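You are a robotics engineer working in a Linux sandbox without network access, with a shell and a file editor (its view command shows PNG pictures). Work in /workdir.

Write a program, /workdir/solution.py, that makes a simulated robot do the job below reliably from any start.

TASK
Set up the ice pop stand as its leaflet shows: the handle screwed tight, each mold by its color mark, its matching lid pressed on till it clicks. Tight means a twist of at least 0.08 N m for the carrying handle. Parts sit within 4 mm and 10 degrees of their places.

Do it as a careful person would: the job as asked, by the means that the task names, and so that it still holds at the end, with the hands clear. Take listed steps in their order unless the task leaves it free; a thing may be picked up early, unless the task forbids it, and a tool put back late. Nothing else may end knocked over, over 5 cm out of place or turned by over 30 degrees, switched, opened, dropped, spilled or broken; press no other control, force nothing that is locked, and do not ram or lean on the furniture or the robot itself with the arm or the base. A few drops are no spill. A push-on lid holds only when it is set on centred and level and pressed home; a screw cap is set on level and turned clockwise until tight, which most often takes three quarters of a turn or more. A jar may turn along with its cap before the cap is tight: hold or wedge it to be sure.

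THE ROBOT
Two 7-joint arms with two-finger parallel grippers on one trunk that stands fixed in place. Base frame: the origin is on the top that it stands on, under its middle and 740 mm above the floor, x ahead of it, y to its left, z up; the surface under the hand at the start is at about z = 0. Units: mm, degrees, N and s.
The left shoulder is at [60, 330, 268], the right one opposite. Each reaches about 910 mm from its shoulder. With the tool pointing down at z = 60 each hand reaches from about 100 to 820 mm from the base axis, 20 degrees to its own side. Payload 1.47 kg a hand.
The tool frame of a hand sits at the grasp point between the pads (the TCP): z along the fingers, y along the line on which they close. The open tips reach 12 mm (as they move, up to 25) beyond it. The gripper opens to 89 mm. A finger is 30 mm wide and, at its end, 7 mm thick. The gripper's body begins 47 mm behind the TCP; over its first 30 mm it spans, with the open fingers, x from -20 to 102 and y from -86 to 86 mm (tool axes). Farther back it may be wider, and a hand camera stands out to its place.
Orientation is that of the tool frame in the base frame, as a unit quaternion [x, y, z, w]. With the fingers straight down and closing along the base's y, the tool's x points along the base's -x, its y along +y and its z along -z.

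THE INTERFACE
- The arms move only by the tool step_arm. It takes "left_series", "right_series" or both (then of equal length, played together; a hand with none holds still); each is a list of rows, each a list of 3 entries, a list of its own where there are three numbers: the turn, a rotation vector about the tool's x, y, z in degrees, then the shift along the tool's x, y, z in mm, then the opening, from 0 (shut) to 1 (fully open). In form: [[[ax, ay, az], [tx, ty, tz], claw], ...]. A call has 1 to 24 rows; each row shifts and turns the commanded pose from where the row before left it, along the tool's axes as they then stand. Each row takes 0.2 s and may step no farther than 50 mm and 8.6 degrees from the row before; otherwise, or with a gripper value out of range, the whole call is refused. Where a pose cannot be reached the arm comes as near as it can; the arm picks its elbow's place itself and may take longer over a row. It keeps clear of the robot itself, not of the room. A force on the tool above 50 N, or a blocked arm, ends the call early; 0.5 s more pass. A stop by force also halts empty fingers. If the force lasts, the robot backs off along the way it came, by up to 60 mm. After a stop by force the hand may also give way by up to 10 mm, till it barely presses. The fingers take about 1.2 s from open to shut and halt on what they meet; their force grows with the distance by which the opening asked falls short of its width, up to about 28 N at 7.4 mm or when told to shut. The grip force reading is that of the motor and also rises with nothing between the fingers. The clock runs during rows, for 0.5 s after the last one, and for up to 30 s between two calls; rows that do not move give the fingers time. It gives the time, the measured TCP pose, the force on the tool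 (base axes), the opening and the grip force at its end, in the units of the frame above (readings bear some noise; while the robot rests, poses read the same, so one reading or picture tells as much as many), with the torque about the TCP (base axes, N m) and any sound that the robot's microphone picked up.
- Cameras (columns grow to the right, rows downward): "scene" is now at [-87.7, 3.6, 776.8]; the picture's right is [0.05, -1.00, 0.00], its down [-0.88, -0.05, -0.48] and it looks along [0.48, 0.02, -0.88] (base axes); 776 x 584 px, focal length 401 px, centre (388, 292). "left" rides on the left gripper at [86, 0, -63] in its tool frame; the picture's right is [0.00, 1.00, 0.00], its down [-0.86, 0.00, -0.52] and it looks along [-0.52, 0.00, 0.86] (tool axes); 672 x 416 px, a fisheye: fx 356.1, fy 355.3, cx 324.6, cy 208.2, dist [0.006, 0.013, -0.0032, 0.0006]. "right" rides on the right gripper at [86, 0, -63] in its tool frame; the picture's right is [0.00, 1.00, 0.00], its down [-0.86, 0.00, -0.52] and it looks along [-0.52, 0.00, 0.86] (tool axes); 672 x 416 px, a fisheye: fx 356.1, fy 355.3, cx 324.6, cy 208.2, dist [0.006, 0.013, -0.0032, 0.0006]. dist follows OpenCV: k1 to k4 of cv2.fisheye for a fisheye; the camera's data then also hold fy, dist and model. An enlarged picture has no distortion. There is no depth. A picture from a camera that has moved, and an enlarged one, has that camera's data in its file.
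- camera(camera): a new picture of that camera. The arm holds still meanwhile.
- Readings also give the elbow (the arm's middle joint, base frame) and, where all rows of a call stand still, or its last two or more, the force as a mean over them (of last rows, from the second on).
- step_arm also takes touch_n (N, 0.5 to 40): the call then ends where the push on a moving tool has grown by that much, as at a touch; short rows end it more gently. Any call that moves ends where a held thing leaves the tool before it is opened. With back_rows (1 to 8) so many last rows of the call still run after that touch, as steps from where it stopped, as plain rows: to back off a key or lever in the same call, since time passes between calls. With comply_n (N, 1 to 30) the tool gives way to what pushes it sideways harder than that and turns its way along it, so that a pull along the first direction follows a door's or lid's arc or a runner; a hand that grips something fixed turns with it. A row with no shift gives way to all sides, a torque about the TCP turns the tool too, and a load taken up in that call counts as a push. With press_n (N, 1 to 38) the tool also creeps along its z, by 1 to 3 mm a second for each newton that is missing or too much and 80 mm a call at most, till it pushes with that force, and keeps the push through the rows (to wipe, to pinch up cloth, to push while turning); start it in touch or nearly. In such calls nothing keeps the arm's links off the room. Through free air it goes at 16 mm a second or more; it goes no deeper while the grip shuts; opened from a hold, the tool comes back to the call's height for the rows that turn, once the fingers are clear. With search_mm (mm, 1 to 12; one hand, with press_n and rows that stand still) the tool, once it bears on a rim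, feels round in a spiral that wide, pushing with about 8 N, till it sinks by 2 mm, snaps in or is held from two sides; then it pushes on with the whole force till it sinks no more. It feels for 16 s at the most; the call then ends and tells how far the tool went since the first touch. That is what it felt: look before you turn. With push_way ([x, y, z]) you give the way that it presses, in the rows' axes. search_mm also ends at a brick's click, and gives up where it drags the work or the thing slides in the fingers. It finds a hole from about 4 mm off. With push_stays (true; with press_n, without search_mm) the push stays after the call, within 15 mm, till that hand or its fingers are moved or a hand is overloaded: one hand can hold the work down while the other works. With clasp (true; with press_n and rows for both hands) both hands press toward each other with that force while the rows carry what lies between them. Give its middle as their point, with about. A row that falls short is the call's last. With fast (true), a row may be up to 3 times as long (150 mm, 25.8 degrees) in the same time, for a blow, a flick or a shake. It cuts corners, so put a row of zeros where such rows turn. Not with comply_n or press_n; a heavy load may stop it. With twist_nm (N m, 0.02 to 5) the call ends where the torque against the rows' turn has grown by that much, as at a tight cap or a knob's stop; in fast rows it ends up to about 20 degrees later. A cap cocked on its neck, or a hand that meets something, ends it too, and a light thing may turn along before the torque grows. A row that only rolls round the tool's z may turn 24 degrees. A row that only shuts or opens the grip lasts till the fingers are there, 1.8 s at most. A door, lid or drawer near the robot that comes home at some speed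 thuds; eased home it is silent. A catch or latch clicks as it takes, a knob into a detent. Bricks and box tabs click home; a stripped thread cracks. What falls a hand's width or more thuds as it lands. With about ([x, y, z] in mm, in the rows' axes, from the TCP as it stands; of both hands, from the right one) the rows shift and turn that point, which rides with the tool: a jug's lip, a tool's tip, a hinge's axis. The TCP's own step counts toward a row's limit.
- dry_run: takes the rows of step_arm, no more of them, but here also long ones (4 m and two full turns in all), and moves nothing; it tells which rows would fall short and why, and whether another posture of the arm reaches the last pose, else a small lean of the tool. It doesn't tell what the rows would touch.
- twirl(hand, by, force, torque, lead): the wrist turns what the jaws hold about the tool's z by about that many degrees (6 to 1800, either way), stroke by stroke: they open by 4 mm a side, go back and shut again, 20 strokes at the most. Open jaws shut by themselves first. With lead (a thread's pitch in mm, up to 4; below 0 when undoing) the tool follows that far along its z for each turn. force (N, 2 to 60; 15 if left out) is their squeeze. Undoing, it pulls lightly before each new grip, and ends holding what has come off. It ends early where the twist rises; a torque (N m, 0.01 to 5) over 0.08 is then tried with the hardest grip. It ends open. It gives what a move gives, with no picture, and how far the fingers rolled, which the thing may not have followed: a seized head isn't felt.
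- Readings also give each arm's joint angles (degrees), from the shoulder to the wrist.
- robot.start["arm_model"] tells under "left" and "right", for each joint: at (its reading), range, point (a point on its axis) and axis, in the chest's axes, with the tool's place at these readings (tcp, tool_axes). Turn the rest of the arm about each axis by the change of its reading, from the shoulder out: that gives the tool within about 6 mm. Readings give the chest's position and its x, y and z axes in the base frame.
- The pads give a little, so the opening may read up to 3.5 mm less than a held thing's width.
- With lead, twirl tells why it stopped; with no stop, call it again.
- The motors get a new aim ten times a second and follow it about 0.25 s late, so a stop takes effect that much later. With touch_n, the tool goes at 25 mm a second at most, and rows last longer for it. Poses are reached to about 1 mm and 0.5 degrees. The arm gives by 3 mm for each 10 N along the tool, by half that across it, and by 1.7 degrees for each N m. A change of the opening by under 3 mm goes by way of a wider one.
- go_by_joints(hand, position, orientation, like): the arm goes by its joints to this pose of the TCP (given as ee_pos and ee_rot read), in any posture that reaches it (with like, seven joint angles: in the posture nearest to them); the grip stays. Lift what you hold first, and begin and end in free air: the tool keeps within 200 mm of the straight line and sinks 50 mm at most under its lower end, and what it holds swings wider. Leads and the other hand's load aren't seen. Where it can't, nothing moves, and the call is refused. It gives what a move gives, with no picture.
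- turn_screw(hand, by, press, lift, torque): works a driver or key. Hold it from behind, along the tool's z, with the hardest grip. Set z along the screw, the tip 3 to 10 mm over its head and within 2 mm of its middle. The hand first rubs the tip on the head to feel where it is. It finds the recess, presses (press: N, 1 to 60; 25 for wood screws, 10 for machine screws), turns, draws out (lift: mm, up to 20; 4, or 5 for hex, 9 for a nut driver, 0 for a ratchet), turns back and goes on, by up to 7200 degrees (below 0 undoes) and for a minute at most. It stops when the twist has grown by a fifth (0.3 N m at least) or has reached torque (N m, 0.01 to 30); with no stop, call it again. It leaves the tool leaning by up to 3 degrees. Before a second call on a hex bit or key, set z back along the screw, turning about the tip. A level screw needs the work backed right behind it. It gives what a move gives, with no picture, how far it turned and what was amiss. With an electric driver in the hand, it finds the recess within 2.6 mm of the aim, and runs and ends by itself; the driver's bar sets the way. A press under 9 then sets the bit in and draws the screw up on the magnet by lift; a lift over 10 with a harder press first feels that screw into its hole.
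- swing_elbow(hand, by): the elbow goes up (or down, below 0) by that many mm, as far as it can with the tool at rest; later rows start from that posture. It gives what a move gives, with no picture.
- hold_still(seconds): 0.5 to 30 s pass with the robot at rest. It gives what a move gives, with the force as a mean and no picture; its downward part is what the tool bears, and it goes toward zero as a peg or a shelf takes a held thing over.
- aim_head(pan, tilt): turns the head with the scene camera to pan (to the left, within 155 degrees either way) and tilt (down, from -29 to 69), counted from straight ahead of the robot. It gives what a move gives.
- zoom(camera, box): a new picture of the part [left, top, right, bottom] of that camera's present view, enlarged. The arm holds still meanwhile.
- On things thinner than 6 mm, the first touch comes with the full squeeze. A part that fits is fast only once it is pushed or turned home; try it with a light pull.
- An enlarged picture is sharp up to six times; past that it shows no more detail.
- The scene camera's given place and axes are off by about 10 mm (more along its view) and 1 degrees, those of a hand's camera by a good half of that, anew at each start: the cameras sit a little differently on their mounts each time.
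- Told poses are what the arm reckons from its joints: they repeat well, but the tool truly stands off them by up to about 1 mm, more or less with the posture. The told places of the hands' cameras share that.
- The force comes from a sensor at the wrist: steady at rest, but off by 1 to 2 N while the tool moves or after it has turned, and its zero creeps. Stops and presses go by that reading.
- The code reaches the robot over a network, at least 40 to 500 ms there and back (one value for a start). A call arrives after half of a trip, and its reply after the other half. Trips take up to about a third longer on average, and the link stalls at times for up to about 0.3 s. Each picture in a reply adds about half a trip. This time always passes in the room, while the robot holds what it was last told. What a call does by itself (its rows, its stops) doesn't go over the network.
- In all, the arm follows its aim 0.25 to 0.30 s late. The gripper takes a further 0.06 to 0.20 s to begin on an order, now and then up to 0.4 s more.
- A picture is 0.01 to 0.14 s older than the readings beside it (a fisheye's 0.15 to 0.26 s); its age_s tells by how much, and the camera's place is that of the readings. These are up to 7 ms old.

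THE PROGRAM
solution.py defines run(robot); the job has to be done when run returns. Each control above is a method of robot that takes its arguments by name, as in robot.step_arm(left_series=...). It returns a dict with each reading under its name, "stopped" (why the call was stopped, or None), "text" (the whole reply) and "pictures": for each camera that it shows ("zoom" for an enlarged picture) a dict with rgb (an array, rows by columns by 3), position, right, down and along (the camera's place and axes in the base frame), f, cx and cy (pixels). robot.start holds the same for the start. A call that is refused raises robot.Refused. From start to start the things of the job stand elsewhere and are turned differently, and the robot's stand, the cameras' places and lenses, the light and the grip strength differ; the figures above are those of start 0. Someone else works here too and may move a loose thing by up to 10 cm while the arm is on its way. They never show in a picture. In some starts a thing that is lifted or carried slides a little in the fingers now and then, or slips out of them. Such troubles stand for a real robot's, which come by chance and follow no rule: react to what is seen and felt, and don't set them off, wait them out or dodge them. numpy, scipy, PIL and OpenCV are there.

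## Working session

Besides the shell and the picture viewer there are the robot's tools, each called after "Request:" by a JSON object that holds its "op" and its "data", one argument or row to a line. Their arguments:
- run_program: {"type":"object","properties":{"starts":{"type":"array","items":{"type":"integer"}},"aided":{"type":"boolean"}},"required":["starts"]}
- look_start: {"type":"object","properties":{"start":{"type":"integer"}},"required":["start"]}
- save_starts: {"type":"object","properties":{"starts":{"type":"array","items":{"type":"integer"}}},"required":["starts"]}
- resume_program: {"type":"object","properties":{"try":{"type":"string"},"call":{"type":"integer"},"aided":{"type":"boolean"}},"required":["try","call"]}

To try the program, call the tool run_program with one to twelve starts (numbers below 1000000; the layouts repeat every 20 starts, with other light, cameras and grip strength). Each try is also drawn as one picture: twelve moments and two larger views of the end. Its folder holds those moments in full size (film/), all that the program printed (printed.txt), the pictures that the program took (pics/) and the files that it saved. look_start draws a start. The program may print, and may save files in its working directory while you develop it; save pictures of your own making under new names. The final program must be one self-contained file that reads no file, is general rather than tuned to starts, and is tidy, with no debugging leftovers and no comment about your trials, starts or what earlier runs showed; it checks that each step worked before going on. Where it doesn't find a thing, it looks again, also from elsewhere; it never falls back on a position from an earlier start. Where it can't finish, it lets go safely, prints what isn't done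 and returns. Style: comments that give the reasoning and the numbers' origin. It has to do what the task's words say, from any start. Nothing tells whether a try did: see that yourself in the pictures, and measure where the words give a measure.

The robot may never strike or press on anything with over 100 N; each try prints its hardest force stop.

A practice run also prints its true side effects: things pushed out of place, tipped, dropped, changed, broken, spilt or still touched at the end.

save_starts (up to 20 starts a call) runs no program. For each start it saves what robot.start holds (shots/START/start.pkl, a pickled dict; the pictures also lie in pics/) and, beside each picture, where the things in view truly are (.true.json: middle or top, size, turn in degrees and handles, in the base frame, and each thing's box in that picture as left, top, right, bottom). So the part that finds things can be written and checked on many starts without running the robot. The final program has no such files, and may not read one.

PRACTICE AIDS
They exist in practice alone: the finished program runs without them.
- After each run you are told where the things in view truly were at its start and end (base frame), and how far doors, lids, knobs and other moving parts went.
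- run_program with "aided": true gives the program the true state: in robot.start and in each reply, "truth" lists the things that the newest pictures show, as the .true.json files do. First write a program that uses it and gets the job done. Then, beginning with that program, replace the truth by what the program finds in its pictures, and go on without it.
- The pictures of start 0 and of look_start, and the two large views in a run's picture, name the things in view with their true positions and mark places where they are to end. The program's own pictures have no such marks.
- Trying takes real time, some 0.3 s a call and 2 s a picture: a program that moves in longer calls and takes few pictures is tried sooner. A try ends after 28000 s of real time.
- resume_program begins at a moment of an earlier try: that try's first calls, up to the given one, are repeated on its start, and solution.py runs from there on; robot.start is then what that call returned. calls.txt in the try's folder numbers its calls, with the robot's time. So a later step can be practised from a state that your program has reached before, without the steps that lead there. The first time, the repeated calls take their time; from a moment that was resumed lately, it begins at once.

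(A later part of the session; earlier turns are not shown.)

```bash
cd /workdir && cat src/10_geometry.py src/20_shapes.py; cat dev/r4.py dev/a1.py dev/fake.py dev/drop.py dev/spy.py dev/full.py
```

```text
import contextlib
import itertools
import re

import cv2
import numpy as np
from scipy.optimize import least_squares, linear_sum_assignment
from scipy.spatial.distance import cdist
from scipy.spatial.transform import Rotation

# ---------------------------------------------------------------------------
# Poses: 4 x 4 matrices; mm and degrees throughout
# ---------------------------------------------------------------------------


def shift(x=0.0, y=0.0, z=0.0):
    pose = np.eye(4)
    pose[:3, 3] = x, y, z
    return pose


def turn(x=0.0, y=0.0, z=0.0):
    """A turn by the rotation vector (x, y, z)."""
    pose = np.eye(4)
    pose[:3, :3] = cv2.Rodrigues(np.radians([x, y, z]))[0]
    return pose


def inverse(pose):
    return np.linalg.inv(pose)


def carry(pose, points):
    """Points given in a pose's own frame, in the frame that the pose is given in."""
    return np.asarray(points, float) @ pose[:3, :3].T + pose[:3, 3]


def rotation_vector(matrix):
    return Rotation.from_matrix(matrix[:3, :3]).as_rotvec(degrees=True)


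def nudge(pose, change, pivot=None):
    """The pose shifted by change[:3] and turned by change[3:] about a pivot, in the outer axes."""
    pivot = pose[:3, 3] if pivot is None else pivot
    return shift(*(pivot + change[:3])) @ turn(*change[3:]) @ shift(*-pivot) @ pose


def level_with(pose, other):
    """The pose moved straight up or down to the other's height."""
    return shift(z=other[2, 3] - pose[2, 3]) @ pose


def raised(pose, height):
    """The pose moved straight up to a height, if it is lower."""
    return shift(z=max(0.0, height - pose[2, 3])) @ pose


def heading(pose):
    """How far a pose is turned about the vertical, read off its y axis."""
    return np.degrees(np.arctan2(-pose[0, 1], pose[1, 1]))


def angle_between(a, b):
    return np.degrees(np.arctan2(np.linalg.norm(np.cross(a, b)), np.dot(a, b)))


def distance(a, b):
    return np.linalg.norm(a[:3, 3] - b[:3, 3])


def misturn(a, b):
    return np.degrees(np.arccos(np.clip((np.sum(a[:3, :3] * b[:3, :3]) - 1) / 2, -1, 1)))


def pointing_down(yaw=0.0, lean=0.0):
    """The tool from above. At yaw 0 its camera is on the -x side; it leans toward the camera."""
    return turn(z=yaw) @ turn(y=180.0 - lean)


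def glide(start, goal, shares, extra_roll=0.0):
    """Poses at these shares of the way: z swings the short way while the tool rolls about it."""
    swing = np.cross(start[:3, 2], goal[:3, 2])
    swing *= angle_between(start[:3, 2], goal[:3, 2]) / (np.linalg.norm(swing) + 1e-12)
    roll = heading(inverse(turn(*swing) @ start) @ goal) + extra_roll
    poses = np.array([turn(*(s * swing)) @ start @ turn(z=s * roll) for s in shares])
    poses[:, :3, 3] = start[:3, 3] + np.outer(shares, goal[:3, 3] - start[:3, 3])
    return poses


def stepped(start, corners, stride, twist=8.0):
    """Poses from the start through the corners, at most stride mm and twist degrees apart."""
    poses = []
    for corner in corners:
        size = max(distance(start, corner) / stride, misturn(start, corner) / twist)
        count = max(1, int(np.ceil(size)))
        poses.extend(glide(start, corner, np.arange(1, count + 1) / count))
        start = corner
    return poses


def grid(step, x=0.0, y=0.0, z=0.0):
    """All shifts, in steps, of up to x, y and z either way."""
    return np.array(list(itertools.product(*[np.arange(-(r // step), r // step + 1) * step for r in (x, y, z)])))


# A box is the matrix that takes the cube from -1 to 1 onto it, so pose @ box moves it.

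def box(x, y, z):
    """The box between these limits."""
    limits = np.array([x, y, z], float)
    return shift(*limits.mean(1)) @ np.diag([*np.ptp(limits, axis=1) / 2, 1.0])


def beam(a, b, half_width):
    """A square beam from point a to point b that reaches on past both by most of its half width."""
    length = np.linalg.norm(b - a)
    lean = np.cross((0, 0, 1), b - a)
    lean *= angle_between((0, 0, 1), b - a) / (np.linalg.norm(lean) + 1e-12)
    across = -half_width, half_width
    return shift(*a) @ turn(*lean) @ box(across, across, (-0.8 * half_width, length + 0.8 * half_width))


def grown(solid, margin):
    return solid @ np.diag([*(1 + margin / np.linalg.norm(solid[:3, :3], axis=0)), 1.0])


def lowest(boxes):
    return (boxes[..., 2, 3] - np.abs(boxes[..., 2, :3]).sum(-1)).min()


def gap(some, others, enough=40.0):
    """The least room between two sets of boxes, by separating axes; below 0 where they overlap."""
    some, others = np.reshape(some, (-1, 4, 4)), np.reshape(others, (-1, 4, 4))
    apart = others[None, :, :3, 3] - some[:, None, :3, 3]
    extent = np.abs(some[:, None, :3, :3]).sum(3) + np.abs(others[None, :, :3, :3]).sum(3)
    i, j = np.nonzero((np.abs(apart) - extent).max(2) < enough)
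    if not len(i):
        return enough
    a, b = some[i, :3, :3].transpose(0, 2, 1), others[j, :3, :3].transpose(0, 2, 1)
    axes = np.concatenate([a, b, np.cross(a[:, :, None], b[:, None]).reshape(-1, 9, 3)], 1)
    length = np.linalg.norm(axes, axis=2)
    room = (np.abs(np.einsum("pak,pk->pa", axes, apart[i, j]))
            - np.abs(axes @ np.concatenate([a, b], 1).transpose(0, 2, 1)).sum(2))
    return min(enough, np.where(length > 1e-3, room / (length + 1e-9), -np.inf).max(1).min())


def blocked(eye, points, boxes):
    """Which points a box hides from the eye. A box that a point merely rests on does not count."""
    if not len(boxes) or not len(points):
        return np.zeros(len(points), bool)
    into = inverse(np.asarray(boxes))
    origin = (into[:, :3, :3] @ eye + into[:, :3, 3])[:, None]
    way = (points - eye) @ into[:, :3, :3].transpose(0, 2, 1) + 1e-12
    low, high = (-1 - origin) / way, (1 - origin) / way
    enter, leave = np.minimum(low, high).max(2), np.maximum(low, high).min(2)
    end = 1 - 4.0 / np.linalg.norm(points - eye, axis=1)
    return ((enter < leave) & (enter > 0) & (enter < end)).any(0)


# ---------------------------------------------------------------------------
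# The parts, measured in close-up pictures. Each has z up as it is fitted, y along its width
# and x across it.
# ---------------------------------------------------------------------------

LEAFLET_ORDER = ("yellow", "blue", "pink", "purple", "black", "green")

STAND_TOP = 37.0        # the stand's frame is in the middle of its top face
SLOT_DEPTH = 29.5
STUD_HEIGHT = 12.0
SEATS = [(row, column) for row in (1, -1) for column in (-1, 0, 1)]
SEAT_PITCH = 66.0
SLOT_ROW = 32.0
MARK_ROW = 50.5
MOLD_LENGTH = 85.0      # a mold's frame is in the middle of its rim
STICK_LENGTH = 62.0     # a lid's frame is under its plate
PLUG_LENGTH = 6.0
TAB_TOP = 44.0
HANDLE_LENGTH = 143.0   # the handle's frame is in the mouth of its socket
BOARD_TOP = 10.0
RACK_TOP = 80.0
RACK_PLACES = [(row * 34.0, column * 76.0) for row in (1, -1) for column in (-1, 0, 1)]
RING = 32               # points round each level of a piece


def piece(power, *levels):
    """Points of a convex piece through superellipses, each (z, size in x, size in y).

    The power is 2 for a round piece; the higher it is, the sharper are the corners.
    """
    angles = np.arange(RING) * 2 * np.pi / RING
    ring = np.stack([np.cos(angles), np.sin(angles)], 1).round(9)
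    ring = np.sign(ring) * np.abs(ring) ** (2 / power)
    return np.concatenate([np.c_[ring * (x / 2, y / 2), np.full(len(ring), z)] for z, x, y in levels])


# What the cameras look for: lists of convex pieces. Of the stand, these are its colour marks.
SHAPES = {
    "stand": [piece(200, (0, 9, 34)) + (row * MARK_ROW, column * SEAT_PITCH, 0) for row, column in SEATS],
    "mold": [piece(5, (0, 23.6, 45.6), (-83, 19.6, 37.6), (-MOLD_LENGTH, 16.5, 34.5))],
    "lid": [piece(30, (0, 28, 50), (1.3, 30, 52), (2.7, 30, 52), (4, 28, 50)),
            piece(8, (4, 10, 22), (42, 10, 22), (43.4, 8.8, 20.8), (TAB_TOP, 6, 18)),
            piece(200, (0, 17.5, 35), (-4, 17.5, 35), (-PLUG_LENGTH, 13.5, 31)),
            piece(200, (-PLUG_LENGTH, 3, 11), (-59, 3, 11), (-STICK_LENGTH, 1.5, 6))],
    "handle": [piece(2, (0, 16, 16), (13, 16, 16), (14, 14, 14)),
               piece(2, (14, 12, 12), (117, 12, 12)),
               piece(2, (117, 24, 24), (121, 32, 32), (138, 32, 32), (HANDLE_LENGTH, 24, 24))],
}
SLOTS = [piece(200, (0, 24, 44)) + (row * SLOT_ROW, column * SEAT_PITCH, 0) for row, column in SEATS]

# What the hands keep clear of: boxes. Four of them make an octagon round the handle's knob.
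SOLIDS = {
    "stand": np.array([box((-60, 60), (-105, 105), (-STAND_TOP, 0))]),
    "mold": np.array([box((-12, 12), (-23, 23), (-42, 0)), box((-11, 11), (-21, 21), (-MOLD_LENGTH, -42))]),
    "lid": np.array([box((-15, 15), (-26, 26), (0, 4)), box((-5, 5), (-11, 11), (4, TAB_TOP)),
                     box((-9, 9), (-18, 18), (-PLUG_LENGTH, 0)), box((-2, 2), (-6, 6), (-STICK_LENGTH, 0))]),
    "handle": np.array([box((-7, 7), (-7, 7), (0, 117))]
                       + [turn(z=a) @ box((-16, 16), (-6.7, 6.7), (117, HANDLE_LENGTH)) for a in range(0, 180, 45)]),
}
MIDDLES = {"stand": 0.0, "mold": -MOLD_LENGTH / 2, "lid": 4.0, "handle": 85.0}   # along z, as seen

CLUTTER = box((-200, 900), (-900, 900), (-40, 33))  # the table, and the boards with their rails
# The robot's fixed parts: foot, plate and pole under its head, and the arms' columns as octagons.
TRUNK = [box((-52, 52), (-52, 52), (0, 60)), box((-100, 78), (-30, 30), (55, 112)), box((-60, 28), (-22, 22), (100, 800))]
TRUNK += [shift(60, y) @ turn(z=a) @ box((-65, 65), (-27, 27), (0, 400)) for y in (330, -330) for a in range(0, 180, 45)]
# In the frame of the rack's six places. It is open in front, and the leaflet leans back from behind it.
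RACK = box((-65, 75), (-115, 115), (-RACK_TOP, 0))
RACK_PLATES = [box((-62, 75), (-115, 115), (-5, 0)), box((-65, 75), (-118, 118), (-RACK_TOP, -74)),
               box((-62, 75), (104, 113), (-74, -5)), box((-62, 75), (-113, -104), (-74, -5))]
LEAFLET = shift(75, 0, -RACK_TOP) @ turn(y=26) @ box((0, 100), (-250, 240), (0, 310))


class Part:
    """A part: where it is, and whether it is fitted."""

    def __init__(self, kind, colour):
        self.kind, self.colour = kind, colour
        self.name = f"{colour} {kind}" if colour in LEAFLET_ORDER else kind
        self.shape, self.solid = SHAPES[kind], SOLIDS[kind]
        self.pose = None        # None while it is lost
        self.home = None        # where it was last picked up
        self.fitted = False

    def middle(self, pose=None):
        return carry(self.pose if pose is None else pose, (0, 0, MIDDLES[self.kind]))


from a1 import *
for run,call,name in (('020_start111',174,'pink mold'),('020_start111',218,'pink mold'),('020_start111',356,'green mold'),('020_start111',377,'green mold'),('020_start112',372,'green mold'),('020_start112',414,'green mold'),('019_start108',277,'green mold'),('020_start113',240,'pink mold'),('020_start113',319,'purple mold'),('020_start113',154,'blue mold'),('020_start112',250,'purple mold')):
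    job,f,st=restored(run,call,FakeJob); part=[p for p in job.parts if p.name==name][0]
    print(run,call,name,part.middle().round(),'axis',part.pose[:3,2],'x',part.pose[:3,0])
    for pl in (job.plan_pick,job.plan_rough_pick,job.plan_drag):
        t0=time.time(); r=pl(part)
        print('    ',pl.__name__,r and (r[0].side,r[1] and (r[1].style,round(r[1].width),round(r[1].cost,1)),r[2][-1][:3,3].round().tolist() if r[1] else (r[2][2]-r[2][1])[:2,3].round().tolist(),desc(r[2][1])),f'{time.time()-t0:.0f}s')
from fake import *
import glob
def load(run): return pickle.load(open(glob.glob(f'/workdir/runs/{run}*/spy.pkl')[0],'rb'))
def restored(run,call,cls=Job):
    n=int(run.split('start')[1])%20; f=Fake(n); job=cls(f); st=load(run)['ckpt'][call]
    for a in sorted(job.arms, key=lambda arm: -arm.sign * arm.pose[1, 3]): job.retire(a)
    for p,s in zip(job.parts,st['parts']): p.pose,p.fitted,p.home=s[0],s[1],s[-1]
    job.fixtures,job.seats=st['fixtures'],st['seats']; vars(job).update(st['extra']); job.place_rack(job.rack)
    return job,f,st
def seg(a0,a1,b0,b1):
    t=np.linspace(0,1,41)[:,None]; A=a0+t*(a1-a0); B=b0+t*(b1-b0)
    return np.linalg.norm(A[:,None]-B,axis=2).min()
def skel(arm,q):
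    T,p,_=arm.forward(q); return [p[1]*(1,1,0),p[1],p[3],p[5],carry(T,(0,0,-247)),carry(T,(0,0,-60))]
if __name__=='__main__':
    D=load('017_start107'); print(sorted(D['ckpt']))
    job,f,st=restored('017_start107',239) if 239 in D['ckpt'] else restored('017_start107',238)
    L,R=job.arms; print(L.rest_joints,R.rest_joints); print(np.array(skel(L,L.rest_joints)))
    o,l,h=st['arms'][1]; part=job.parts[l]; print(part.name,h)
    m,yaw=job.plan_fit(R,part,h); way=job.way_in(part,h,yaw)
    for pose in [shift(z=150)@way[0],way[0],way[-1]]:
        q=job.reach(R,[pose])[-1]; a=skel(L,L.rest_joints); b=skel(R,q); print(pose[:3,3],q); print(np.array(b))
        print(np.array([[seg(a[i],a[i+1],b[j],b[j+1]) for j in range(5)] for i in range(5)]).round())
        print(job.arm_room(R,[pose],[q]))
# offline planner test: kinematic fake robot, vision stubbed
from t1 import *
class Fake:
    class Refused(Exception): pass
    def __init__(s,n):
        s.start=pickle.load(open(f'/workdir/shots/{n}/start.pkl','rb')); s.state=dict(s.start); s.t=0
        s.arms={h:Arm(s.start,h) for h in('left','right')}; s.near=999; s.j4=0
        s.truth=json.load(open(f'/workdir/shots/{n}/pics/000_scene.true.json'))['things']
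    def reply(s,stop=None):
        for h,a in s.arms.items():
            s.state.update({h+'_ee_pos':a.pose[:3,3].copy(),h+'_ee_rot':Rotation.from_matrix(a.pose[:3,:3]).as_quat(),h+'_joint angles':a.joints,h+'_grip_width':a.width})
        return dict(s.state,text='',stopped=stop)
    def aim_head(s,**k): return s.reply()
    def twirl(s,**k): return s.reply('torque')
    def camera(s,camera): return dict(pictures=s.start['pictures'])
    def go_by_joints(s,hand,like,**k): a=s.arms[hand]; s.jumps=getattr(s,'jumps',0)+(distance(a.pose,a.rest)>10); a.joints=np.array(like); a.pose=a.rest; s.t+=1; return s.reply()
    def step_arm(s,**k):
        for h,a in s.arms.items():
            for r,t,c in k.get(h+'_series',[]):
                assert np.linalg.norm(r)<=8.6 and np.linalg.norm(t)<=50,(r,t)
                a.pose=a.pose@shift(*t)@turn(*r); a.joints=a.solve(a.pose,a.joints); a.width=c*88.7; s.t+=.2
                s.near=min(s.near,cdist(*[b.bones(b.joints).reshape(-1,3) for b in s.arms.values()]).min()); s.j4=max(s.j4,a.joints[3])
        s.t+=.7
        return s.reply()
def desc(T): return f"yaw{(heading(T)):.0f} lean{angle_between(T[:3,2],(0,0,-1))*np.sign(T[2,0]*-1+1e-9):.0f}"
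class FakeJob(Job):
    verbose=False; noroute=0
    def look(s,*a): return None
    def sight(s,*a): return True
    def sight_load(s,*a): pass
    def pin_to_stand(s,*a): pass
    def look_round(s): s.overview()
    def check_load(s,a): pass
    def hunt(s,p): p.pose=p.home
    def in_place(s,p,v): p.pose=s.seat(p); return True
    def take(s,arm,part,g):
        s.grip(arm,g.width); arm.load,arm.hold,arm.held_width=part,g.hold,arm.width
        if s.verbose: print(part.name,g.style,arm.side,arm.pose[:3,3].round(),desc(arm.pose),f'cost {g.cost:.1f}')
        return True
    def feel(s,arm,*c,force=6,stride=5):
        s.play(arm,stepped(arm.pose,c,20)); 
        if force==5 and arm.load.kind=='lid': s.clicks+=1
        return 8 if force==3 else 0
    def route(s,arm,goal,onward=()):
        try: return super().route(arm,goal,onward)
        except Trouble:
            s.noroute+=1
            if s.verbose: print('  no route',arm.side,arm.pose[:3,3].round(),desc(arm.pose),arm.joints.round(),'->',goal[:3,3].round(),desc(goal),(s.reach(arm,[goal]) or [np.zeros(1)])[-1].round())
            raise
    def side_view(s,h,p):
        r=super().side_view(h,p)
        if not r: print('  no side view of',p.name)
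        return r
    def plan_hold(s,h,w):
        r=super().plan_hold(h,w); s.held=desc(s.stand.pose@r); return r
    def plan_handover(s,g):
        r=super().plan_handover(g); s.hz.append(int(g.load.middle(r[0]@g.hold)[2]/10+.5)); return r
    def let_go(s,arm):
        s.leans.append(round(angle_between(arm.pose[:3,2],(0,0,-1)))); super().let_go(arm)
def world(P,f,M=np.eye(4)):
    T=f.truth; g=lambda n:[t for t in T if t['name']==n]
    t=g('pop stand')[0]; P.stand.pose=M@shift(*t['centre'][:2],37)@turn(z=(t['yaw']+180)%180-90); s=1 if t['yaw']<0 else -1
    P.seats={c:(a*s,b*s) for c,(a,b) in {'yellow': (1, -1), 'blue': (1, 0), 'pink': (1, 1), 'purple': (-1, -1), 'black': (-1, 0), 'green': (-1, 1)}.items()}
    for c,t in zip(('purple','yellow','green','blue','black','pink'),g('pop mold')): P.molds[c].pose=M@resting(P.molds[c],(*t['centre'][:2],10),RESTING['mold'][0],t['yaw']+90)
    for c,t in zip(('green','pink','black','yellow','purple','blue'),g('stick lid')): P.lids[c].pose=M@shift(*t['centre'][:2],80)
    P.handle.pose=M@shift(*g('carrying handle')[0]['centre'][:2],10)
    rack=shift(*np.mean([l.pose[:3,3] for l in P.lids.values()],0)); P.place_rack(rack)
def dry(n,verbose=True,M=np.eye(4)):
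    f=Fake(n); P=FakeJob(f); P.verbose=verbose; P.leans=[]; P.hz=[]; P.held=None; world(P,f,M); t0=time.time(); P.overview()
    P.assemble()
    print(n,M[:2,3],'ok' if all(p.fitted for p in P.parts[1:]) else 'FAIL',f'{f.t:.0f}s sim, {time.time()-t0:.0f}s cpu near {f.near:.0f} j4 {f.j4:.0f} noroute {P.noroute} jumps {getattr(f,"jumps",0)} hz {P.hz} leans',P.leans[:6],flush=True)
if __name__=='__main__':
    for a in sys.argv[1:]:
        n,*d=map(int,a.split(',')); dry(n,len(sys.argv)<3,shift(*d))

# ---- dev: drop each chosen part once, somewhere on its way -------------------
DROP = dict(kinds=('handle', 'mold', 'lid'), done=set(), rng=None, chance=0.65, left={})
ATTEMPTS = 6
_play = Rig.play
def _dropping_play(self, arm, poses, **options):
    poses, part = list(poses), arm.load
    if DROP['rng'] is None: DROP['rng'] = np.random.default_rng(int(abs(self.cameras['left'].white.sum()) * 1000))
    rng = DROP['rng']
    if part and not options and part.kind in DROP['kinds'] and part.name not in DROP['done'] and len(poses) >= 3:
        if part.name not in DROP['left']:
            DROP['left'][part.name] = int(rng.integers(4, dict(handle=14, mold=45, lid=16)[part.kind])) if rng.random() < DROP['chance'] or part.kind == 'handle' else 9999
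        n = DROP['left'][part.name]
        if n <= len(poses):
            DROP['done'].add(part.name)
            _play(self, arm, poses[:max(n, 1)])
            print(f"DROP {part.name} from {part.middle()}")
            for opening in (min(1.0, (arm.width + 9) / FULLY_OPEN), 0.0):
                self.call('step_arm', **{f'{arm.side}_series': [[[0, 0, 0], [0, 0, 0], opening]]})
            self.check_load(arm)
            return _play(self, arm, poses[max(n, 1) - 1:])
        DROP['left'][part.name] -= len(poses)
    return _play(self, arm, poses, **options)
Rig.play = _dropping_play


# ---- dev wrapper -----------------------------------------------------------
import resource, pickle, time, functools, traceback
np.set_printoptions(precision=1, suppress=True, linewidth=220)
SPY = dict(views=[], truth=None, t=0, calls=0, n=0)
def _truth_update(tr):
    if not tr: return
    old = SPY.setdefault('tr', [])
    SPY['truth'] = tr
def _wrap(cls, name, after=None, before=None):
    f = getattr(cls, name)
    @functools.wraps(f)
    def g(*a, **k):
        if before: before(*a, **k)
        r = f(*a, **k)
        if after: after(r, *a, **k)
        return r
    setattr(cls, name, g)
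class SpyRobot:
    def __init__(s, robot):
        s._r = robot; s.start = robot.start; s.Refused = robot.Refused; _truth_update(robot.start.get('truth'))
    def __getattr__(s, name):
        f = getattr(s._r, name)
        def g(**k):
            SPY['calls'] += 1
            r = f(**k); SPY['t'] = r.get('t', SPY['t'])
            if r.get('pictures'): _truth_update(r.get('truth'))
            extra = [l for l in r['text'].split('\n') if not any(l.startswith(p) for p in ('t:', 'left_', 'right_', 'chest', 'head pan', 'left joints', 'right joints', 'stopped'))] if name not in ('camera', 'zoom') else []
            if r['stopped'] or extra:
                h = k.get('hand') or ('left' if 'left_series' in k else 'right')
                print(f"   [{SPY['calls']} t{SPY['t']:.0f}] {name} {h} {np.array(r[h+'_ee_pos'])} F{np.array(r[h+'_wrist_force'])} w{r[h+'_grip_width']} {(r['stopped'] or '').replace('the force on the tool changed by as much as was asked','TOUCH').split('; the commanded')[0][:150]} {' | '.join(extra)[:200]}")
            return r
        return g
def _after_take(view, cam, *a, **k):
    view.index = len(SPY['views']); view.cam = cam.name; view.truth = SPY['truth']
    p = {k: v for k, v in view.picture.items() if k != 'rgb'}
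    SPY['views'].append(dict(p=p, jpg=cv2.imencode('.jpg', view.picture['rgb'], [1, 97, cv2.IMWRITE_JPEG_SAMPLING_FACTOR, cv2.IMWRITE_JPEG_SAMPLING_FACTOR_444])[1], cam=cam.name, mount=view.mount, white=cam.white, error=cam.error, hands=view.hands, truth=SPY['truth'], call=SPY['calls']))
_wrap(Camera, 'take', _after_take)
def _kind(shape):
    return next((k for k, v in SHAPES.items() if v is shape), 'slots' if shape is SLOTS else 'rack')
def _vs_truth(kind, pose, truth):
    names = dict(stand='pop stand', mold='pop mold', lid='stick lid', handle='carrying handle')
    if not truth or kind not in names: return ''
    c = carry(pose, (0, 0, dict(stand=-12.5, mold=-42.5, lid=-9, handle=71.5)[kind]))
    ts = [t for t in truth if t['name'] == names[kind]]
    if not ts: return ''
    t = min(ts, key=lambda t: np.linalg.norm(c - t['centre']))
    return f"err{c - t['centre']} tilt {angle_between(pose[:3, 2], (0, 0, 1)):.0f}/{t['tilt']}"
DEPTH = [0]
def _log_fit(name):
    f = getattr(Finder, name)
    def g(self, *a, **k):
        DEPTH[0] += 1; t0 = time.process_time()
        try: r = f(self, *a, **k)
        finally: DEPTH[0] -= 1
        if not DEPTH[0]:
            kind = _kind(self.shape); v = self.views[-1]
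            SPY.setdefault('fits', []).append(dict(kind=kind, colour=self.colour, views=[x.index for x in self.views], pose=r[1], support=r[0], way=self.in_the_way, args=a, kw=k, fn=name, origins=[(x.origin, x.axes) for x in self.views]))
            print(f"   fit{len(SPY['fits'])-1} {kind} {self.colour} v{v.index}({v.cam[0]}{len(self.views)}) s{r[0]:.2f} {r[1][:3, 3]} h{heading(r[1]):.0f} {_vs_truth(kind, r[1], v.truth)} {time.process_time()-t0:.1f}s")
        return r
    setattr(Finder, name, g)
_log_fit('fit'); _log_fit('best')
def checkpoint(job):
    SPY.setdefault('ckpt', {})[SPY['calls']] = dict(parts=[(p.pose, p.fitted, p.home) for p in job.parts], fixtures=job.fixtures, seats=job.seats,
        cams={k: (c.white, c.error) for k, c in job.cameras.items()}, extra={k: v for k, v in vars(job).items() if k in ('rack',)},
        arms=[(a.opening, job.parts.index(a.load) if a.load else None, a.hold) for a in job.arms])
def restore(robot, state, call):
    robot.start['pictures'] = {h: robot.camera(camera=h)['pictures'][h] for h in ('left', 'right')}
    job = Job(robot)
    for p, s in zip(job.parts, state['parts']): p.pose, p.fitted, p.home = s[0], s[1], s[-1]
    job.fixtures, job.seats = state['fixtures'], state['seats']; vars(job).update(state['extra']); job.place_rack(job.rack)
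    for k, (w, e) in state['cams'].items(): job.cameras[k].white, job.cameras[k].error = w, e
    for a, (o, l, h) in zip(job.arms, state['arms']): a.opening, a.load, a.hold, a.held_width = o, job.parts[l] if l is not None else None, h, a.width
    SPY['calls'] += call
    return job
def trace(cls, *names):
    for name in names:
        def before(self, *a, _n=name, **k):
            print(f"[{SPY['calls']} t{SPY['t']:.0f}] {_n}", *[getattr(x, 'side', None) or getattr(x, 'name', '') or getattr(x, 'style', '') for x in a])
            if _n in ('fetch', 'hand_over', 'hunt', 'look_round', 'hold_stand'): checkpoint(self)
        if hasattr(cls, name): _wrap(cls, name, before=before)
_cal = calibrate
def calibrate(*a):
    r = _cal(*a); print('   calibrate', r[0][:3], (r[0][3:]).round(2).tolist(), r[1][:3, 3], f'h{heading(r[1]):.1f} slack {r[2]:.1f}'); return r
def spied(f):
    def run(robot):
        t0 = time.time()
        try: f(SpyRobot(robot))
        except Exception: print('\n'.join(l[:160] for l in traceback.format_exc().split('\n') if l.strip(' ^~'))[-900:])
        finally:
            pickle.dump(dict(views=SPY['views'], fits=SPY.get('fits'), ckpt=SPY.get('ckpt')), open('spy.pkl', 'wb'))
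            print(f"END calls {SPY['calls']} views {len(SPY['views'])} t {SPY['t']:.0f} cpu {time.process_time():.0f} real {time.time()-t0:.0f} rss {resource.getrusage(0).ru_maxrss//1024}")
    return run
trace(Job, 'fetch', 'pick', 'drag', 'hand_over', 'seat_mold', 'press_lid', 'screw_handle', 'hold_stand', 'hunt', 'put_back', 'look_round', 'locate', 'inspect')
run = spied(run)
```

```bash
cd /workdir && cat src/30_vision.py; cat dev/full.py dev/resume.py dev/dg.sh dev/seg.sh dev/build.sh; cat dev/t1.py | head -20
```

```text
# ---------------------------------------------------------------------------
# Vision: a known shape is searched for by the contrast along its outline, then fitted to edges
# ---------------------------------------------------------------------------

# Hue and saturation after white balance. Wood and grey are there to compete with the parts.
TINTS = {name: saturation * np.exp(1j * np.radians(hue)) for name, hue, saturation in (
    ("yellow", 47, 0.88), ("blue", 227, 0.72), ("pink", 333, 0.58), ("purple", 268, 0.61),
    ("green", 133, 0.61), ("wood", 34, 0.53), ("shaded wood", 29, 0.66), ("grey", 0, 0.0))}
DARK = 0.36             # black parts show about 0.23 of white, shaded white 0.5 and more


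def white_of(rgb):
    """A camera's colour for white: the bright, pale, unclipped pixels (table, stand, wall)."""
    pixels = rgb[::3, ::3].reshape(-1, 3).astype(np.float32)
    top = pixels.max(1)
    pale = pixels[(pixels.min(1) > 0.55 * top) & (top < 250)]
    return np.median(pale[pale.sum(1) >= np.percentile(pale.sum(1), 60)], 0)


def sample(image, uv):
    """Interpolated values of an image at an array (rows, columns, 2) of pixel positions."""
    return cv2.remap(image, uv.astype(np.float32) - 0.5, None, cv2.INTER_LINEAR,
                     borderMode=cv2.BORDER_REPLICATE)


class View:
    """A picture with its camera. The mount is the frame in which the camera's error is constant."""

    def __init__(self, picture, mount, white, error, hands=()):
        self.picture, self.mount = picture, mount
        balanced = picture["rgb"].astype(np.float32) / white
        self.image = cv2.GaussianBlur(balanced, (0, 0), 0.7)
        # A lens blurs light, not pixel values: only with the gamma undone does an edge keep its place.
        self.light = cv2.GaussianBlur(balanced ** 2.2, (0, 0), 0.7)
        self.hands = list(hands)    # boxes round the robot's hands as they stood
        self.maps = {}
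        self.fresh = None           # where it differs from an earlier picture, from 0 to 1
        self.correct(error)

    def correct(self, error):
        """Put the camera where it truly is: off its told place by a shift and a turn."""
        told = np.array([self.picture[axis] for axis in ("right", "down", "along")])
        self.origin = self.picture["position"] + self.mount @ error[:3]
        self.axes = told @ turn(*(self.mount @ error[3:]))[:3, :3].T

    def compare(self, before):
        """Mark what has changed since a picture from the same place; searches then heed only that.
        Grain and soft shadows change a pixel by under 0.05 of white."""
        if before.image.shape == self.image.shape:
            change = np.abs(cv2.GaussianBlur(self.image - before.image, (0, 0), 1.0)).max(2)
            self.fresh = cv2.dilate(np.clip(10 * change - 0.5, 0, 1), np.ones((7, 7)))
        return self

    def project(self, points):
        lens = self.picture
        x, y, z = np.moveaxis((points - self.origin) @ self.axes.T, -1, 0)
        if lens.get("model") == "fisheye":
            radius = np.hypot(x, y) + 1e-9
            angle = np.arctan2(radius, z)
            scale = angle * np.polyval([*lens["dist"][::-1], 1.0], angle ** 2) / radius
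        else:
            scale = 1.0 / np.maximum(z, 1.0)
        return np.stack([lens["cx"] + lens["f"] * x * scale,
                         lens["cy"] + lens.get("fy", lens["f"]) * y * scale], -1)

    def slopes(self, points):
        """Pixels per mm that each point moves along the base's axes: (points, 2, 3)."""
        here = self.project(points)
        return np.stack([self.project(points + 0.1 * axis) - here for axis in np.eye(3)], -1) / 0.1

    def pixels_per_mm(self, point):
        return self.picture["f"] / np.linalg.norm(point - self.origin)

    def shows(self, uv, border=4):
        """Which pixel positions are in the picture."""
        return ((uv > border) & (uv < np.array(self.image.shape[1::-1]) - border)).all(-1)

    def tint(self):
        """Hue and saturation as one complex number. In the darkest pixels they are mostly grain."""
        hue, saturation, value = cv2.split(cv2.cvtColor(self.image, cv2.COLOR_RGB2HSV))
        return saturation * value / (value + 0.02) * np.exp(1j * np.radians(hue))

    def shares(self):
        """For each colour and pixel, from 0 to 1, how surely it is of that colour. "any" is any
        of the six but black, which slots and shadows look like too."""
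        tint = self.tint()
        votes = {name: np.exp(-np.abs(tint - TINTS[name]) ** 2 / 0.04, dtype=np.float32) for name in TINTS}
        total = sum(votes.values()) + 1e-9
        votes["any"] = sum(votes[name] for name in LEAFLET_ORDER if name != "black")
        votes["black"] = votes["grey"] / (1 + np.exp(np.minimum((self.image.max(2) - DARK) / 0.04, 30)))
        return {name: votes[name] / total for name in (*LEAFLET_ORDER, "any")}

    def maps_of(self, colour):
        """The maps made for a colour. They are large, so only one colour's are kept."""
        if colour not in self.maps:
            self.maps = {colour: {}}
        return self.maps[colour]

    def likeness(self, colour, blur):
        """A colour's share or, for None, the picture itself, blurred."""
        maps = self.maps_of(colour)
        if blur not in maps:
            maps[blur] = cv2.GaussianBlur(self.shares()[colour] if colour else self.image, (0, 0), blur)
        return maps[blur]

    def tinge(self, colour):
        """Like a colour's share, but it fades only slowly where glare washes it out, as on edges."""
        maps = self.maps_of(colour)
        if "tinge" not in maps:
            tint, tinge = self.tint(), self.shares()[colour]
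            for name in LEAFLET_ORDER if colour == "any" else (colour,):
                if name == "black":
                    more = np.minimum(1, 2.8 * (DARK + 0.2 - self.image.max(2))) - 1.5 * np.abs(tint)
                else:
                    more = np.minimum(1, (tint / TINTS[name]).real) - 1.6 * np.abs((tint / TINTS[name]).imag)
                tinge = np.maximum(tinge, more, dtype=np.float32)
            maps["tinge"] = tinge
        return maps["tinge"]


class Finder:
    """Looks for one shape in some views; boxes in the way hide parts of its outline."""

    def __init__(self, views, shape, colour, in_the_way=(), least_seen=0.0):
        self.views, self.shape, self.colour = views, shape, colour
        self.in_the_way = list(in_the_way)
        self.least_seen = least_seen    # if a smaller share of the outline is in view, support suffers

    def outline(self, view, pose, spacing):
        """Points on the silhouette that nothing hides, their pixels and outward normals, and how
        many points the whole silhouette has."""
        pieces = [carry(pose, points) for points in self.shape]
        # Hulls are taken in a flat picture aimed at the shape, where straight edges stay straight.
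        ahead = np.concatenate(pieces).mean(0) - view.origin
        ahead /= np.linalg.norm(ahead)
        side = np.cross(view.axes[1], ahead)
        basis = np.array([side, np.cross(ahead, side), ahead])

        def flatten(points):
            x = (points - view.origin) @ basis.T
            return view.picture["f"] * x[:, :2] / np.maximum(x[:, 2:], 1.0)

        hulls = []
        for points in pieces:
            ring = cv2.convexHull(flatten(points).astype(np.float32), returnPoints=False).ravel()
            hulls.append(points[np.append(ring, ring[0])])
        rims = [flatten(hull) for hull in hulls]
        points, ways, owners = [], [], []
        for own, (hull, rim) in enumerate(zip(hulls, rims)):
            run = np.append(0, np.cumsum(np.hypot(*np.diff(rim, axis=0).T)))
            at = np.arange(min(spacing, run[-1]) / 2, run[-1], spacing)
            points.append(np.stack([np.interp(at, run, hull[:, i]) for i in range(3)], 1))
            ways.append(np.diff(hull, axis=0)[np.searchsorted(run, at, "right") - 1])
            owners.append(np.full(len(at), own))
        points, ways, owners = map(np.concatenate, (points, ways, owners))
        flat, outer = flatten(points), np.ones(len(points), bool)
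        for own, rim in enumerate(rims):
            edge, off = np.diff(rim, axis=0), flat[:, None] - rim[:-1]
            depth = (edge[:, 0] * off[..., 1] - edge[:, 1] * off[..., 0]) / (np.hypot(*edge.T) + 1e-9)
            outer &= (owners == own) | (depth.min(1) < -1.5)
        seen = outer & ~blocked(view.origin, points, self.in_the_way + view.hands)
        points, ways = points[seen], ways[seen]
        uv = view.project(points)
        along = view.project(points + 0.1 * ways / np.linalg.norm(ways, axis=1)[:, None]) - uv
        normals = along[:, ::-1] * (1, -1) / (np.hypot(*along.T)[:, None] + 1e-12)
        return points, uv, normals, outer.sum()

    def contrast(self, view, pose, offsets, step):
        """How well the outline parts the shape from its ground, for each of many small shifts:
        the sums over its points, and how many count."""
        scale = view.pixels_per_mm(pose[:3, 3])
        points, uv, normals, whole = self.outline(view, pose, 4.0 * scale)
        if not len(points):
            return np.zeros((2, len(offsets)))
        uv = uv + (offsets @ view.slopes(points).reshape(-1, 3).T).reshape(len(offsets), -1, 2)
        reach = max(1.5, 0.6 * step * scale)
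        image = view.likeness(self.colour, 0.5 * round(reach))
        across = sample(image, uv - reach * normals) - sample(image, uv + reach * normals)
        if self.colour is None:
            # White and steel have no colour of their own: any clean edge along the outline
            # counts, however faint, but print and wood grain, which also change along it, do not.
            way = 1.5 * reach * normals[:, ::-1] * (1, -1)
            along = np.linalg.norm(sample(image, uv - way) - sample(image, uv + way), axis=2)
            across = np.linalg.norm(across, axis=2)
            across = (across - along) / (across + along + 0.04)
        if view.fresh is not None:
            across *= 0.2 + 0.8 * sample(view.fresh, uv)
        seen = view.shows(uv)
        # A mostly hidden outline must not win on the strength of a few points.
        return np.array([(across * seen).sum(1), np.maximum(seen.sum(1), 0.5 * whole)])

    def search(self, seeds, offsets, step):
        """The best shift of each seed pose, as (score, pose), the best first."""
        found = []
        for seed in seeds:
            total, count = sum(self.contrast(view, seed, offsets, step) for view in self.views)
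            score = total / np.maximum(count, 1)
            found.append((float(score.max()), shift(*offsets[score.argmax()]) @ seed))
        return sorted(found, key=lambda item: -item[0])

    def edges(self, view, pose, reach):
        """The picture's edges within reach (pixels) of the outline: the outline's points and
        normals, the pixels matched, and how clear each match is (0 to 1)."""
        points, uv, normals, _ = self.outline(view, pose, 3.0)
        seen = view.shows(uv)
        points, uv, normals = points[seen], uv[seen], normals[seen]
        if not len(points):
            return points, normals, uv, np.zeros(0)
        scale, reach = view.pixels_per_mm(pose[:3, 3]), int(np.ceil(reach))
        deep = int(max(3, 3.5 * scale))     # glossy parts mirror their ground for 3 mm from the outline
        lines = uv[:, None] + np.arange(-reach - deep, reach + 4)[:, None] * normals[:, None]
        way = max(1.0, 0.4 * scale) * normals[:, None, ::-1] * (1, -1)

        def profile(image):
            return np.mean([sample(image, lines + side * way) for side in (-2, -1, 0, 1, 2)], 0)

        def at(values, offset):
            return values[:, deep + offset:deep + offset + 2 * reach + 1]

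        def slope(values, offset):
            return np.linalg.norm(at(values, offset + 1) - at(values, offset - 1), axis=2)

        light, strength = profile(view.light), slope(profile(view.image), 0)
        before, here, after = [slope(light, offset) for offset in (-1, 0, 1)]
        clear = strength / (strength + 0.04) * (here >= before) * (here > after)
        if self.colour is not None:
            tinge = profile(view.tinge(self.colour))
            inside = np.max([at(tinge, -2), at(tinge, -3), np.mean([at(tinge, -k) for k in range(2, deep + 1)], 0)], 0)
            clear *= np.sqrt(np.clip(2.0 * (inside - np.minimum(at(tinge, 2), at(tinge, 3))) - 0.1, 0, 1))
            clear *= strength ** 2 / (strength ** 2 + 0.03 ** 2)
        offsets = np.arange(-reach, reach + 1)
        best = np.arange(len(points)), (clear * np.exp(-0.5 * (offsets / (reach + 1.0)) ** 2)).argmax(1)
        bend = np.minimum(before[best] - 2 * here[best] + after[best], -1e-6)
        offset = offsets[best[1]] + np.clip(0.5 * (before[best] - after[best]) / bend, -0.5, 0.5)
        return points, normals, uv + offset[:, None] * normals, clear[best]

    def fit(self, guess, spread, frame=None, reach=4.0):
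        """Fit a pose to the edges: (support, pose).

        spread tells how far the guess may be off, in mm along and degrees about the axes of a
        frame (by default the base's axes at the guess); reach, how far off (mm) edges are looked
        for at first.
        """
        frame = shift(*guess[:3, 3]) if frame is None else frame
        pivot, axes = frame[:3, 3], np.kron(np.eye(2), frame[:3, :3])
        stiffness = axes @ np.diag(1.0 / np.square(spread)) @ axes.T
        change, pose = np.zeros(6), guess
        for share in (1.0, 1.0, 0.7, 0.7, 0.5, 0.35, 0.25, 0.0):
            matrix, pull = stiffness.copy(), -stiffness @ change
            for view in self.views:
                scale = view.pixels_per_mm(pivot)
                # Neighbouring points err together: 8 mm of outline make one measure, which is
                # good to 0.25 mm and a thousandth of the distance.
                trust = 3.0 / (8 * scale) / (scale * (0.25 + np.linalg.norm(pivot - view.origin) / 1000)) ** 2
                pixels = max(2.0, 0.8 * scale, share * reach * scale)
                points, normals, found, clear = self.edges(view, pose, pixels)
                if len(points):
                    miss = ((found - view.project(points)) * normals).sum(1)
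                    slope = np.einsum("pi,pij->pj", normals, view.slopes(points))
                    slope = np.hstack([slope, np.radians(np.cross(points - pivot - change[:3], slope))])
                    weight = trust * clear / (1 + (miss / (0.4 * pixels)) ** 2)
                    matrix += slope.T @ (weight[:, None] * slope)
                    pull += slope.T @ (weight * miss)
            change += np.linalg.solve(matrix, pull)
            pose = nudge(guess, change, pivot)
        return self.support(pose), pose

    def support(self, pose):
        """The share of the outline in view that has an edge within 1 mm, or 1.5 pixels."""
        hits = [[]]
        for view in self.views:
            near = max(1.5, view.pixels_per_mm(pose[:3, 3]))
            points, _, found, clear = self.edges(view, pose, near + 0.5)
            hits.append((np.linalg.norm(found - view.project(points), axis=1) < near) & (clear > 0.3))
        hits = np.concatenate(hits)
        whole = sum(self.outline(view, pose, 3.0)[3] for view in self.views) if self.least_seen else 0
        share = hits.sum() / max(len(hits), 40, self.least_seen * whole)
        # With no colour to tell them by, stray edges fit more easily: squared, the shares compare.
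        return share if self.colour else share ** 2

    def best(self, seeds, offsets, step, spread, frame=None, tries=2):
        """Search, then fit the best few: (support, pose)."""
        found = self.search(seeds, offsets, step)[:tries]
        return max((self.fit(pose, spread, frame, max(3.0, step)) for _, pose in found), key=lambda item: item[0])


def calibrate(views, sightings, stand, spread):
    """A camera's error from its views of the stand's marks: (error, stand's pose, worst slack).

    sightings holds the stand as each view alone shows it; spread, how far the stand may be off
    in x, y, z and heading. Each view gets some slack, since the arm stands up to 1 mm off.
    """
    marks, matches = Finder(views, SHAPES["stand"], "any"), []
    for view, sighting in zip(views, sightings):
        points, normals, found, clear = marks.edges(view, sighting, 2.0)
        good = clear > 0.3
        matches.append((carry(inverse(sighting), points[good]), normals[good], found[good]))

    def placed(values):
        return nudge(stand, np.array([*values[6:9], 0, 0, values[9]]))

    def misses(values):
        slack = values[10:].reshape(-1, 3)
        # What is expected beforehand: the mount within 8 mm and 0.7 degrees, the arm within 0.5 mm.
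        rows = [values[:3] / 8.0, values[3:6] / 0.7, values[6:10] / spread, slack.ravel() / 0.5]
        for view, off, (points, normals, found) in zip(views, slack, matches):
            view.correct(values[:6])
            miss = ((view.project(carry(placed(values), points) + off) - found) * normals).sum(1)
            rows.append(miss / 2.0)
        return np.concatenate(rows)

    values = least_squares(misses, np.zeros(10 + 3 * len(views))).x
    misses(values)
    return values[:6], placed(values), np.abs(values[10:]).max()


def patches(amount, points, count):
    """The middles of the largest patches of an amount (0 to 1) on a map of points 4 mm apart."""
    amount, found = cv2.GaussianBlur(amount.astype(np.float32), (0, 0), 2.5), []
    while len(found) < count and amount.max() > 0.15:
        found.append(points[np.unravel_index(amount.argmax(), amount.shape)])
        amount[np.linalg.norm(points - found[-1], axis=2) < 40] = 0
    return np.reshape(found, (-1, 3))


trace(Job, 'fetch', 'pick', 'drag', 'hand_over', 'seat_mold', 'press_lid', 'screw_handle', 'hold_stand', 'hunt', 'put_back', 'look_round', 'locate', 'inspect')
run = spied(run)
# resume.py RUN CALL [body-file]: builds solution.py that restores the checkpoint and runs body (default: go on with the job)
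import sys,pickle,glob,base64,os
D=pickle.load(open(glob.glob(f'/workdir/runs/{sys.argv[1]}*/spy.pkl')[0],'rb')); c=int(sys.argv[2])
body=open(sys.argv[3]).read() if len(sys.argv)>3 else "def body(job):\n    job.assemble(); job.inspect(); job.stand_down()\n"
open('/workdir/dev/_res.py','w').write(body+f"\nimport base64\n@spied\ndef run(robot):\n    body(restore(robot, pickle.loads(base64.b64decode({base64.b64encode(pickle.dumps(D['ckpt'][c]))!r})), {c}))\n")
os.system('bash /workdir/dev/build.sh dev/spy.py dev/full.py dev/_res.py')
#!/bin/bash
# digest of a run log
grep -E "^DROP|^Trouble|Error|heard: [^s]|\] (hunt|put_back|pick|drag|hand_over|seat_mold|press_lid|screw_handle|locate)|^Not done|^All parts" $1/printed.txt | sed -E 's/^ +\[([0-9]+) t[0-9]+\].*heard:/[\1] heard/; s/^\[([0-9]+) t[0-9]+\] /\1:/; s/Trouble: /!! /' | awk '{ if ($0 ~ /^(!!|DROP)/) printf "\n%s\n   ", substr($0,1,170); else printf "%s; ", $0 }' | sed -E 's/ +;/;/g' | grep -vE '^ *$'
echo
#!/bin/bash
# seg.sh RUN FROM TO : log lines between two call numbers
awk -v a=$2 -v b=$3 '{ if (match($0,/\[[0-9]+ t/)) c=substr($0,RSTART+1,RLENGTH-3)+0; if (c>=a && c<=b) print }' /workdir/runs/$1/printed.txt | sed -E 's/ [0-9.]+s$//; s/stopped in row ([0-9]+) \([a-z]+ hand\): /r\1 /; s/ +/ /g' | cut -c1-170
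#!/bin/bash
cd /workdir; cat src/*.py "$@" > solution.py; cat src/*.py > dev/sol.py; python3 -m py_compile solution.py
import sys,pickle,json,time; sys.path.insert(0,'/workdir/dev')
from sol import *
np.set_printoptions(precision=2, suppress=True, linewidth=200)
def draw(view,shape,pose,im=None,s=2,floor=-np.inf,col=(0,255,0)):
    if im is None:
        im=view.picture['rgb'][:,:,::-1].copy(); im[view.hidden>0]//=2; im[view.hidden>0,0]+=60
        im=cv2.resize(im,None,fx=s,fy=s,interpolation=cv2.INTER_CUBIC)
    _,uv,n=outline(view,shape,pose,3.0,floor)
    for u in uv: cv2.circle(im,tuple(np.round((u*s-0.5)*8).astype(int)),4,col,-1,cv2.LINE_AA,3)
    return im
def crop(view,shape,pose,im,s=2,m=25):
    uv=view.project(carry(pose,np.concatenate(shape))); a=np.maximum(uv.min(0)-m,0)*s; b=(uv.max(0)+m)*s
    return im[int(a[1]):max(int(b[1]),int(a[1])+5),int(a[0]):max(int(b[0]),int(a[0])+5)]
def sheet(ims,cols,name,h=None):
    ims=[i if i.size else np.zeros((9,9,3),np.uint8) for i in ims]
    if h: ims=[cv2.resize(i,None,fx=h/max(i.shape[:2]),fy=h/max(i.shape[:2]),interpolation=cv2.INTER_AREA) for i in ims]
    H=max(i.shape[0] for i in ims); w=max(i.shape[1] for i in ims)
    rows=-(-len(ims)//cols); out=np.zeros((rows*H,cols*w,3),np.uint8)
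    for k,i in enumerate(ims): out[k//cols*H:k//cols*H+i.shape[0],k%cols*w:k%cols*w+i.shape[1]]=i
    cv2.imwrite(name,out)
```

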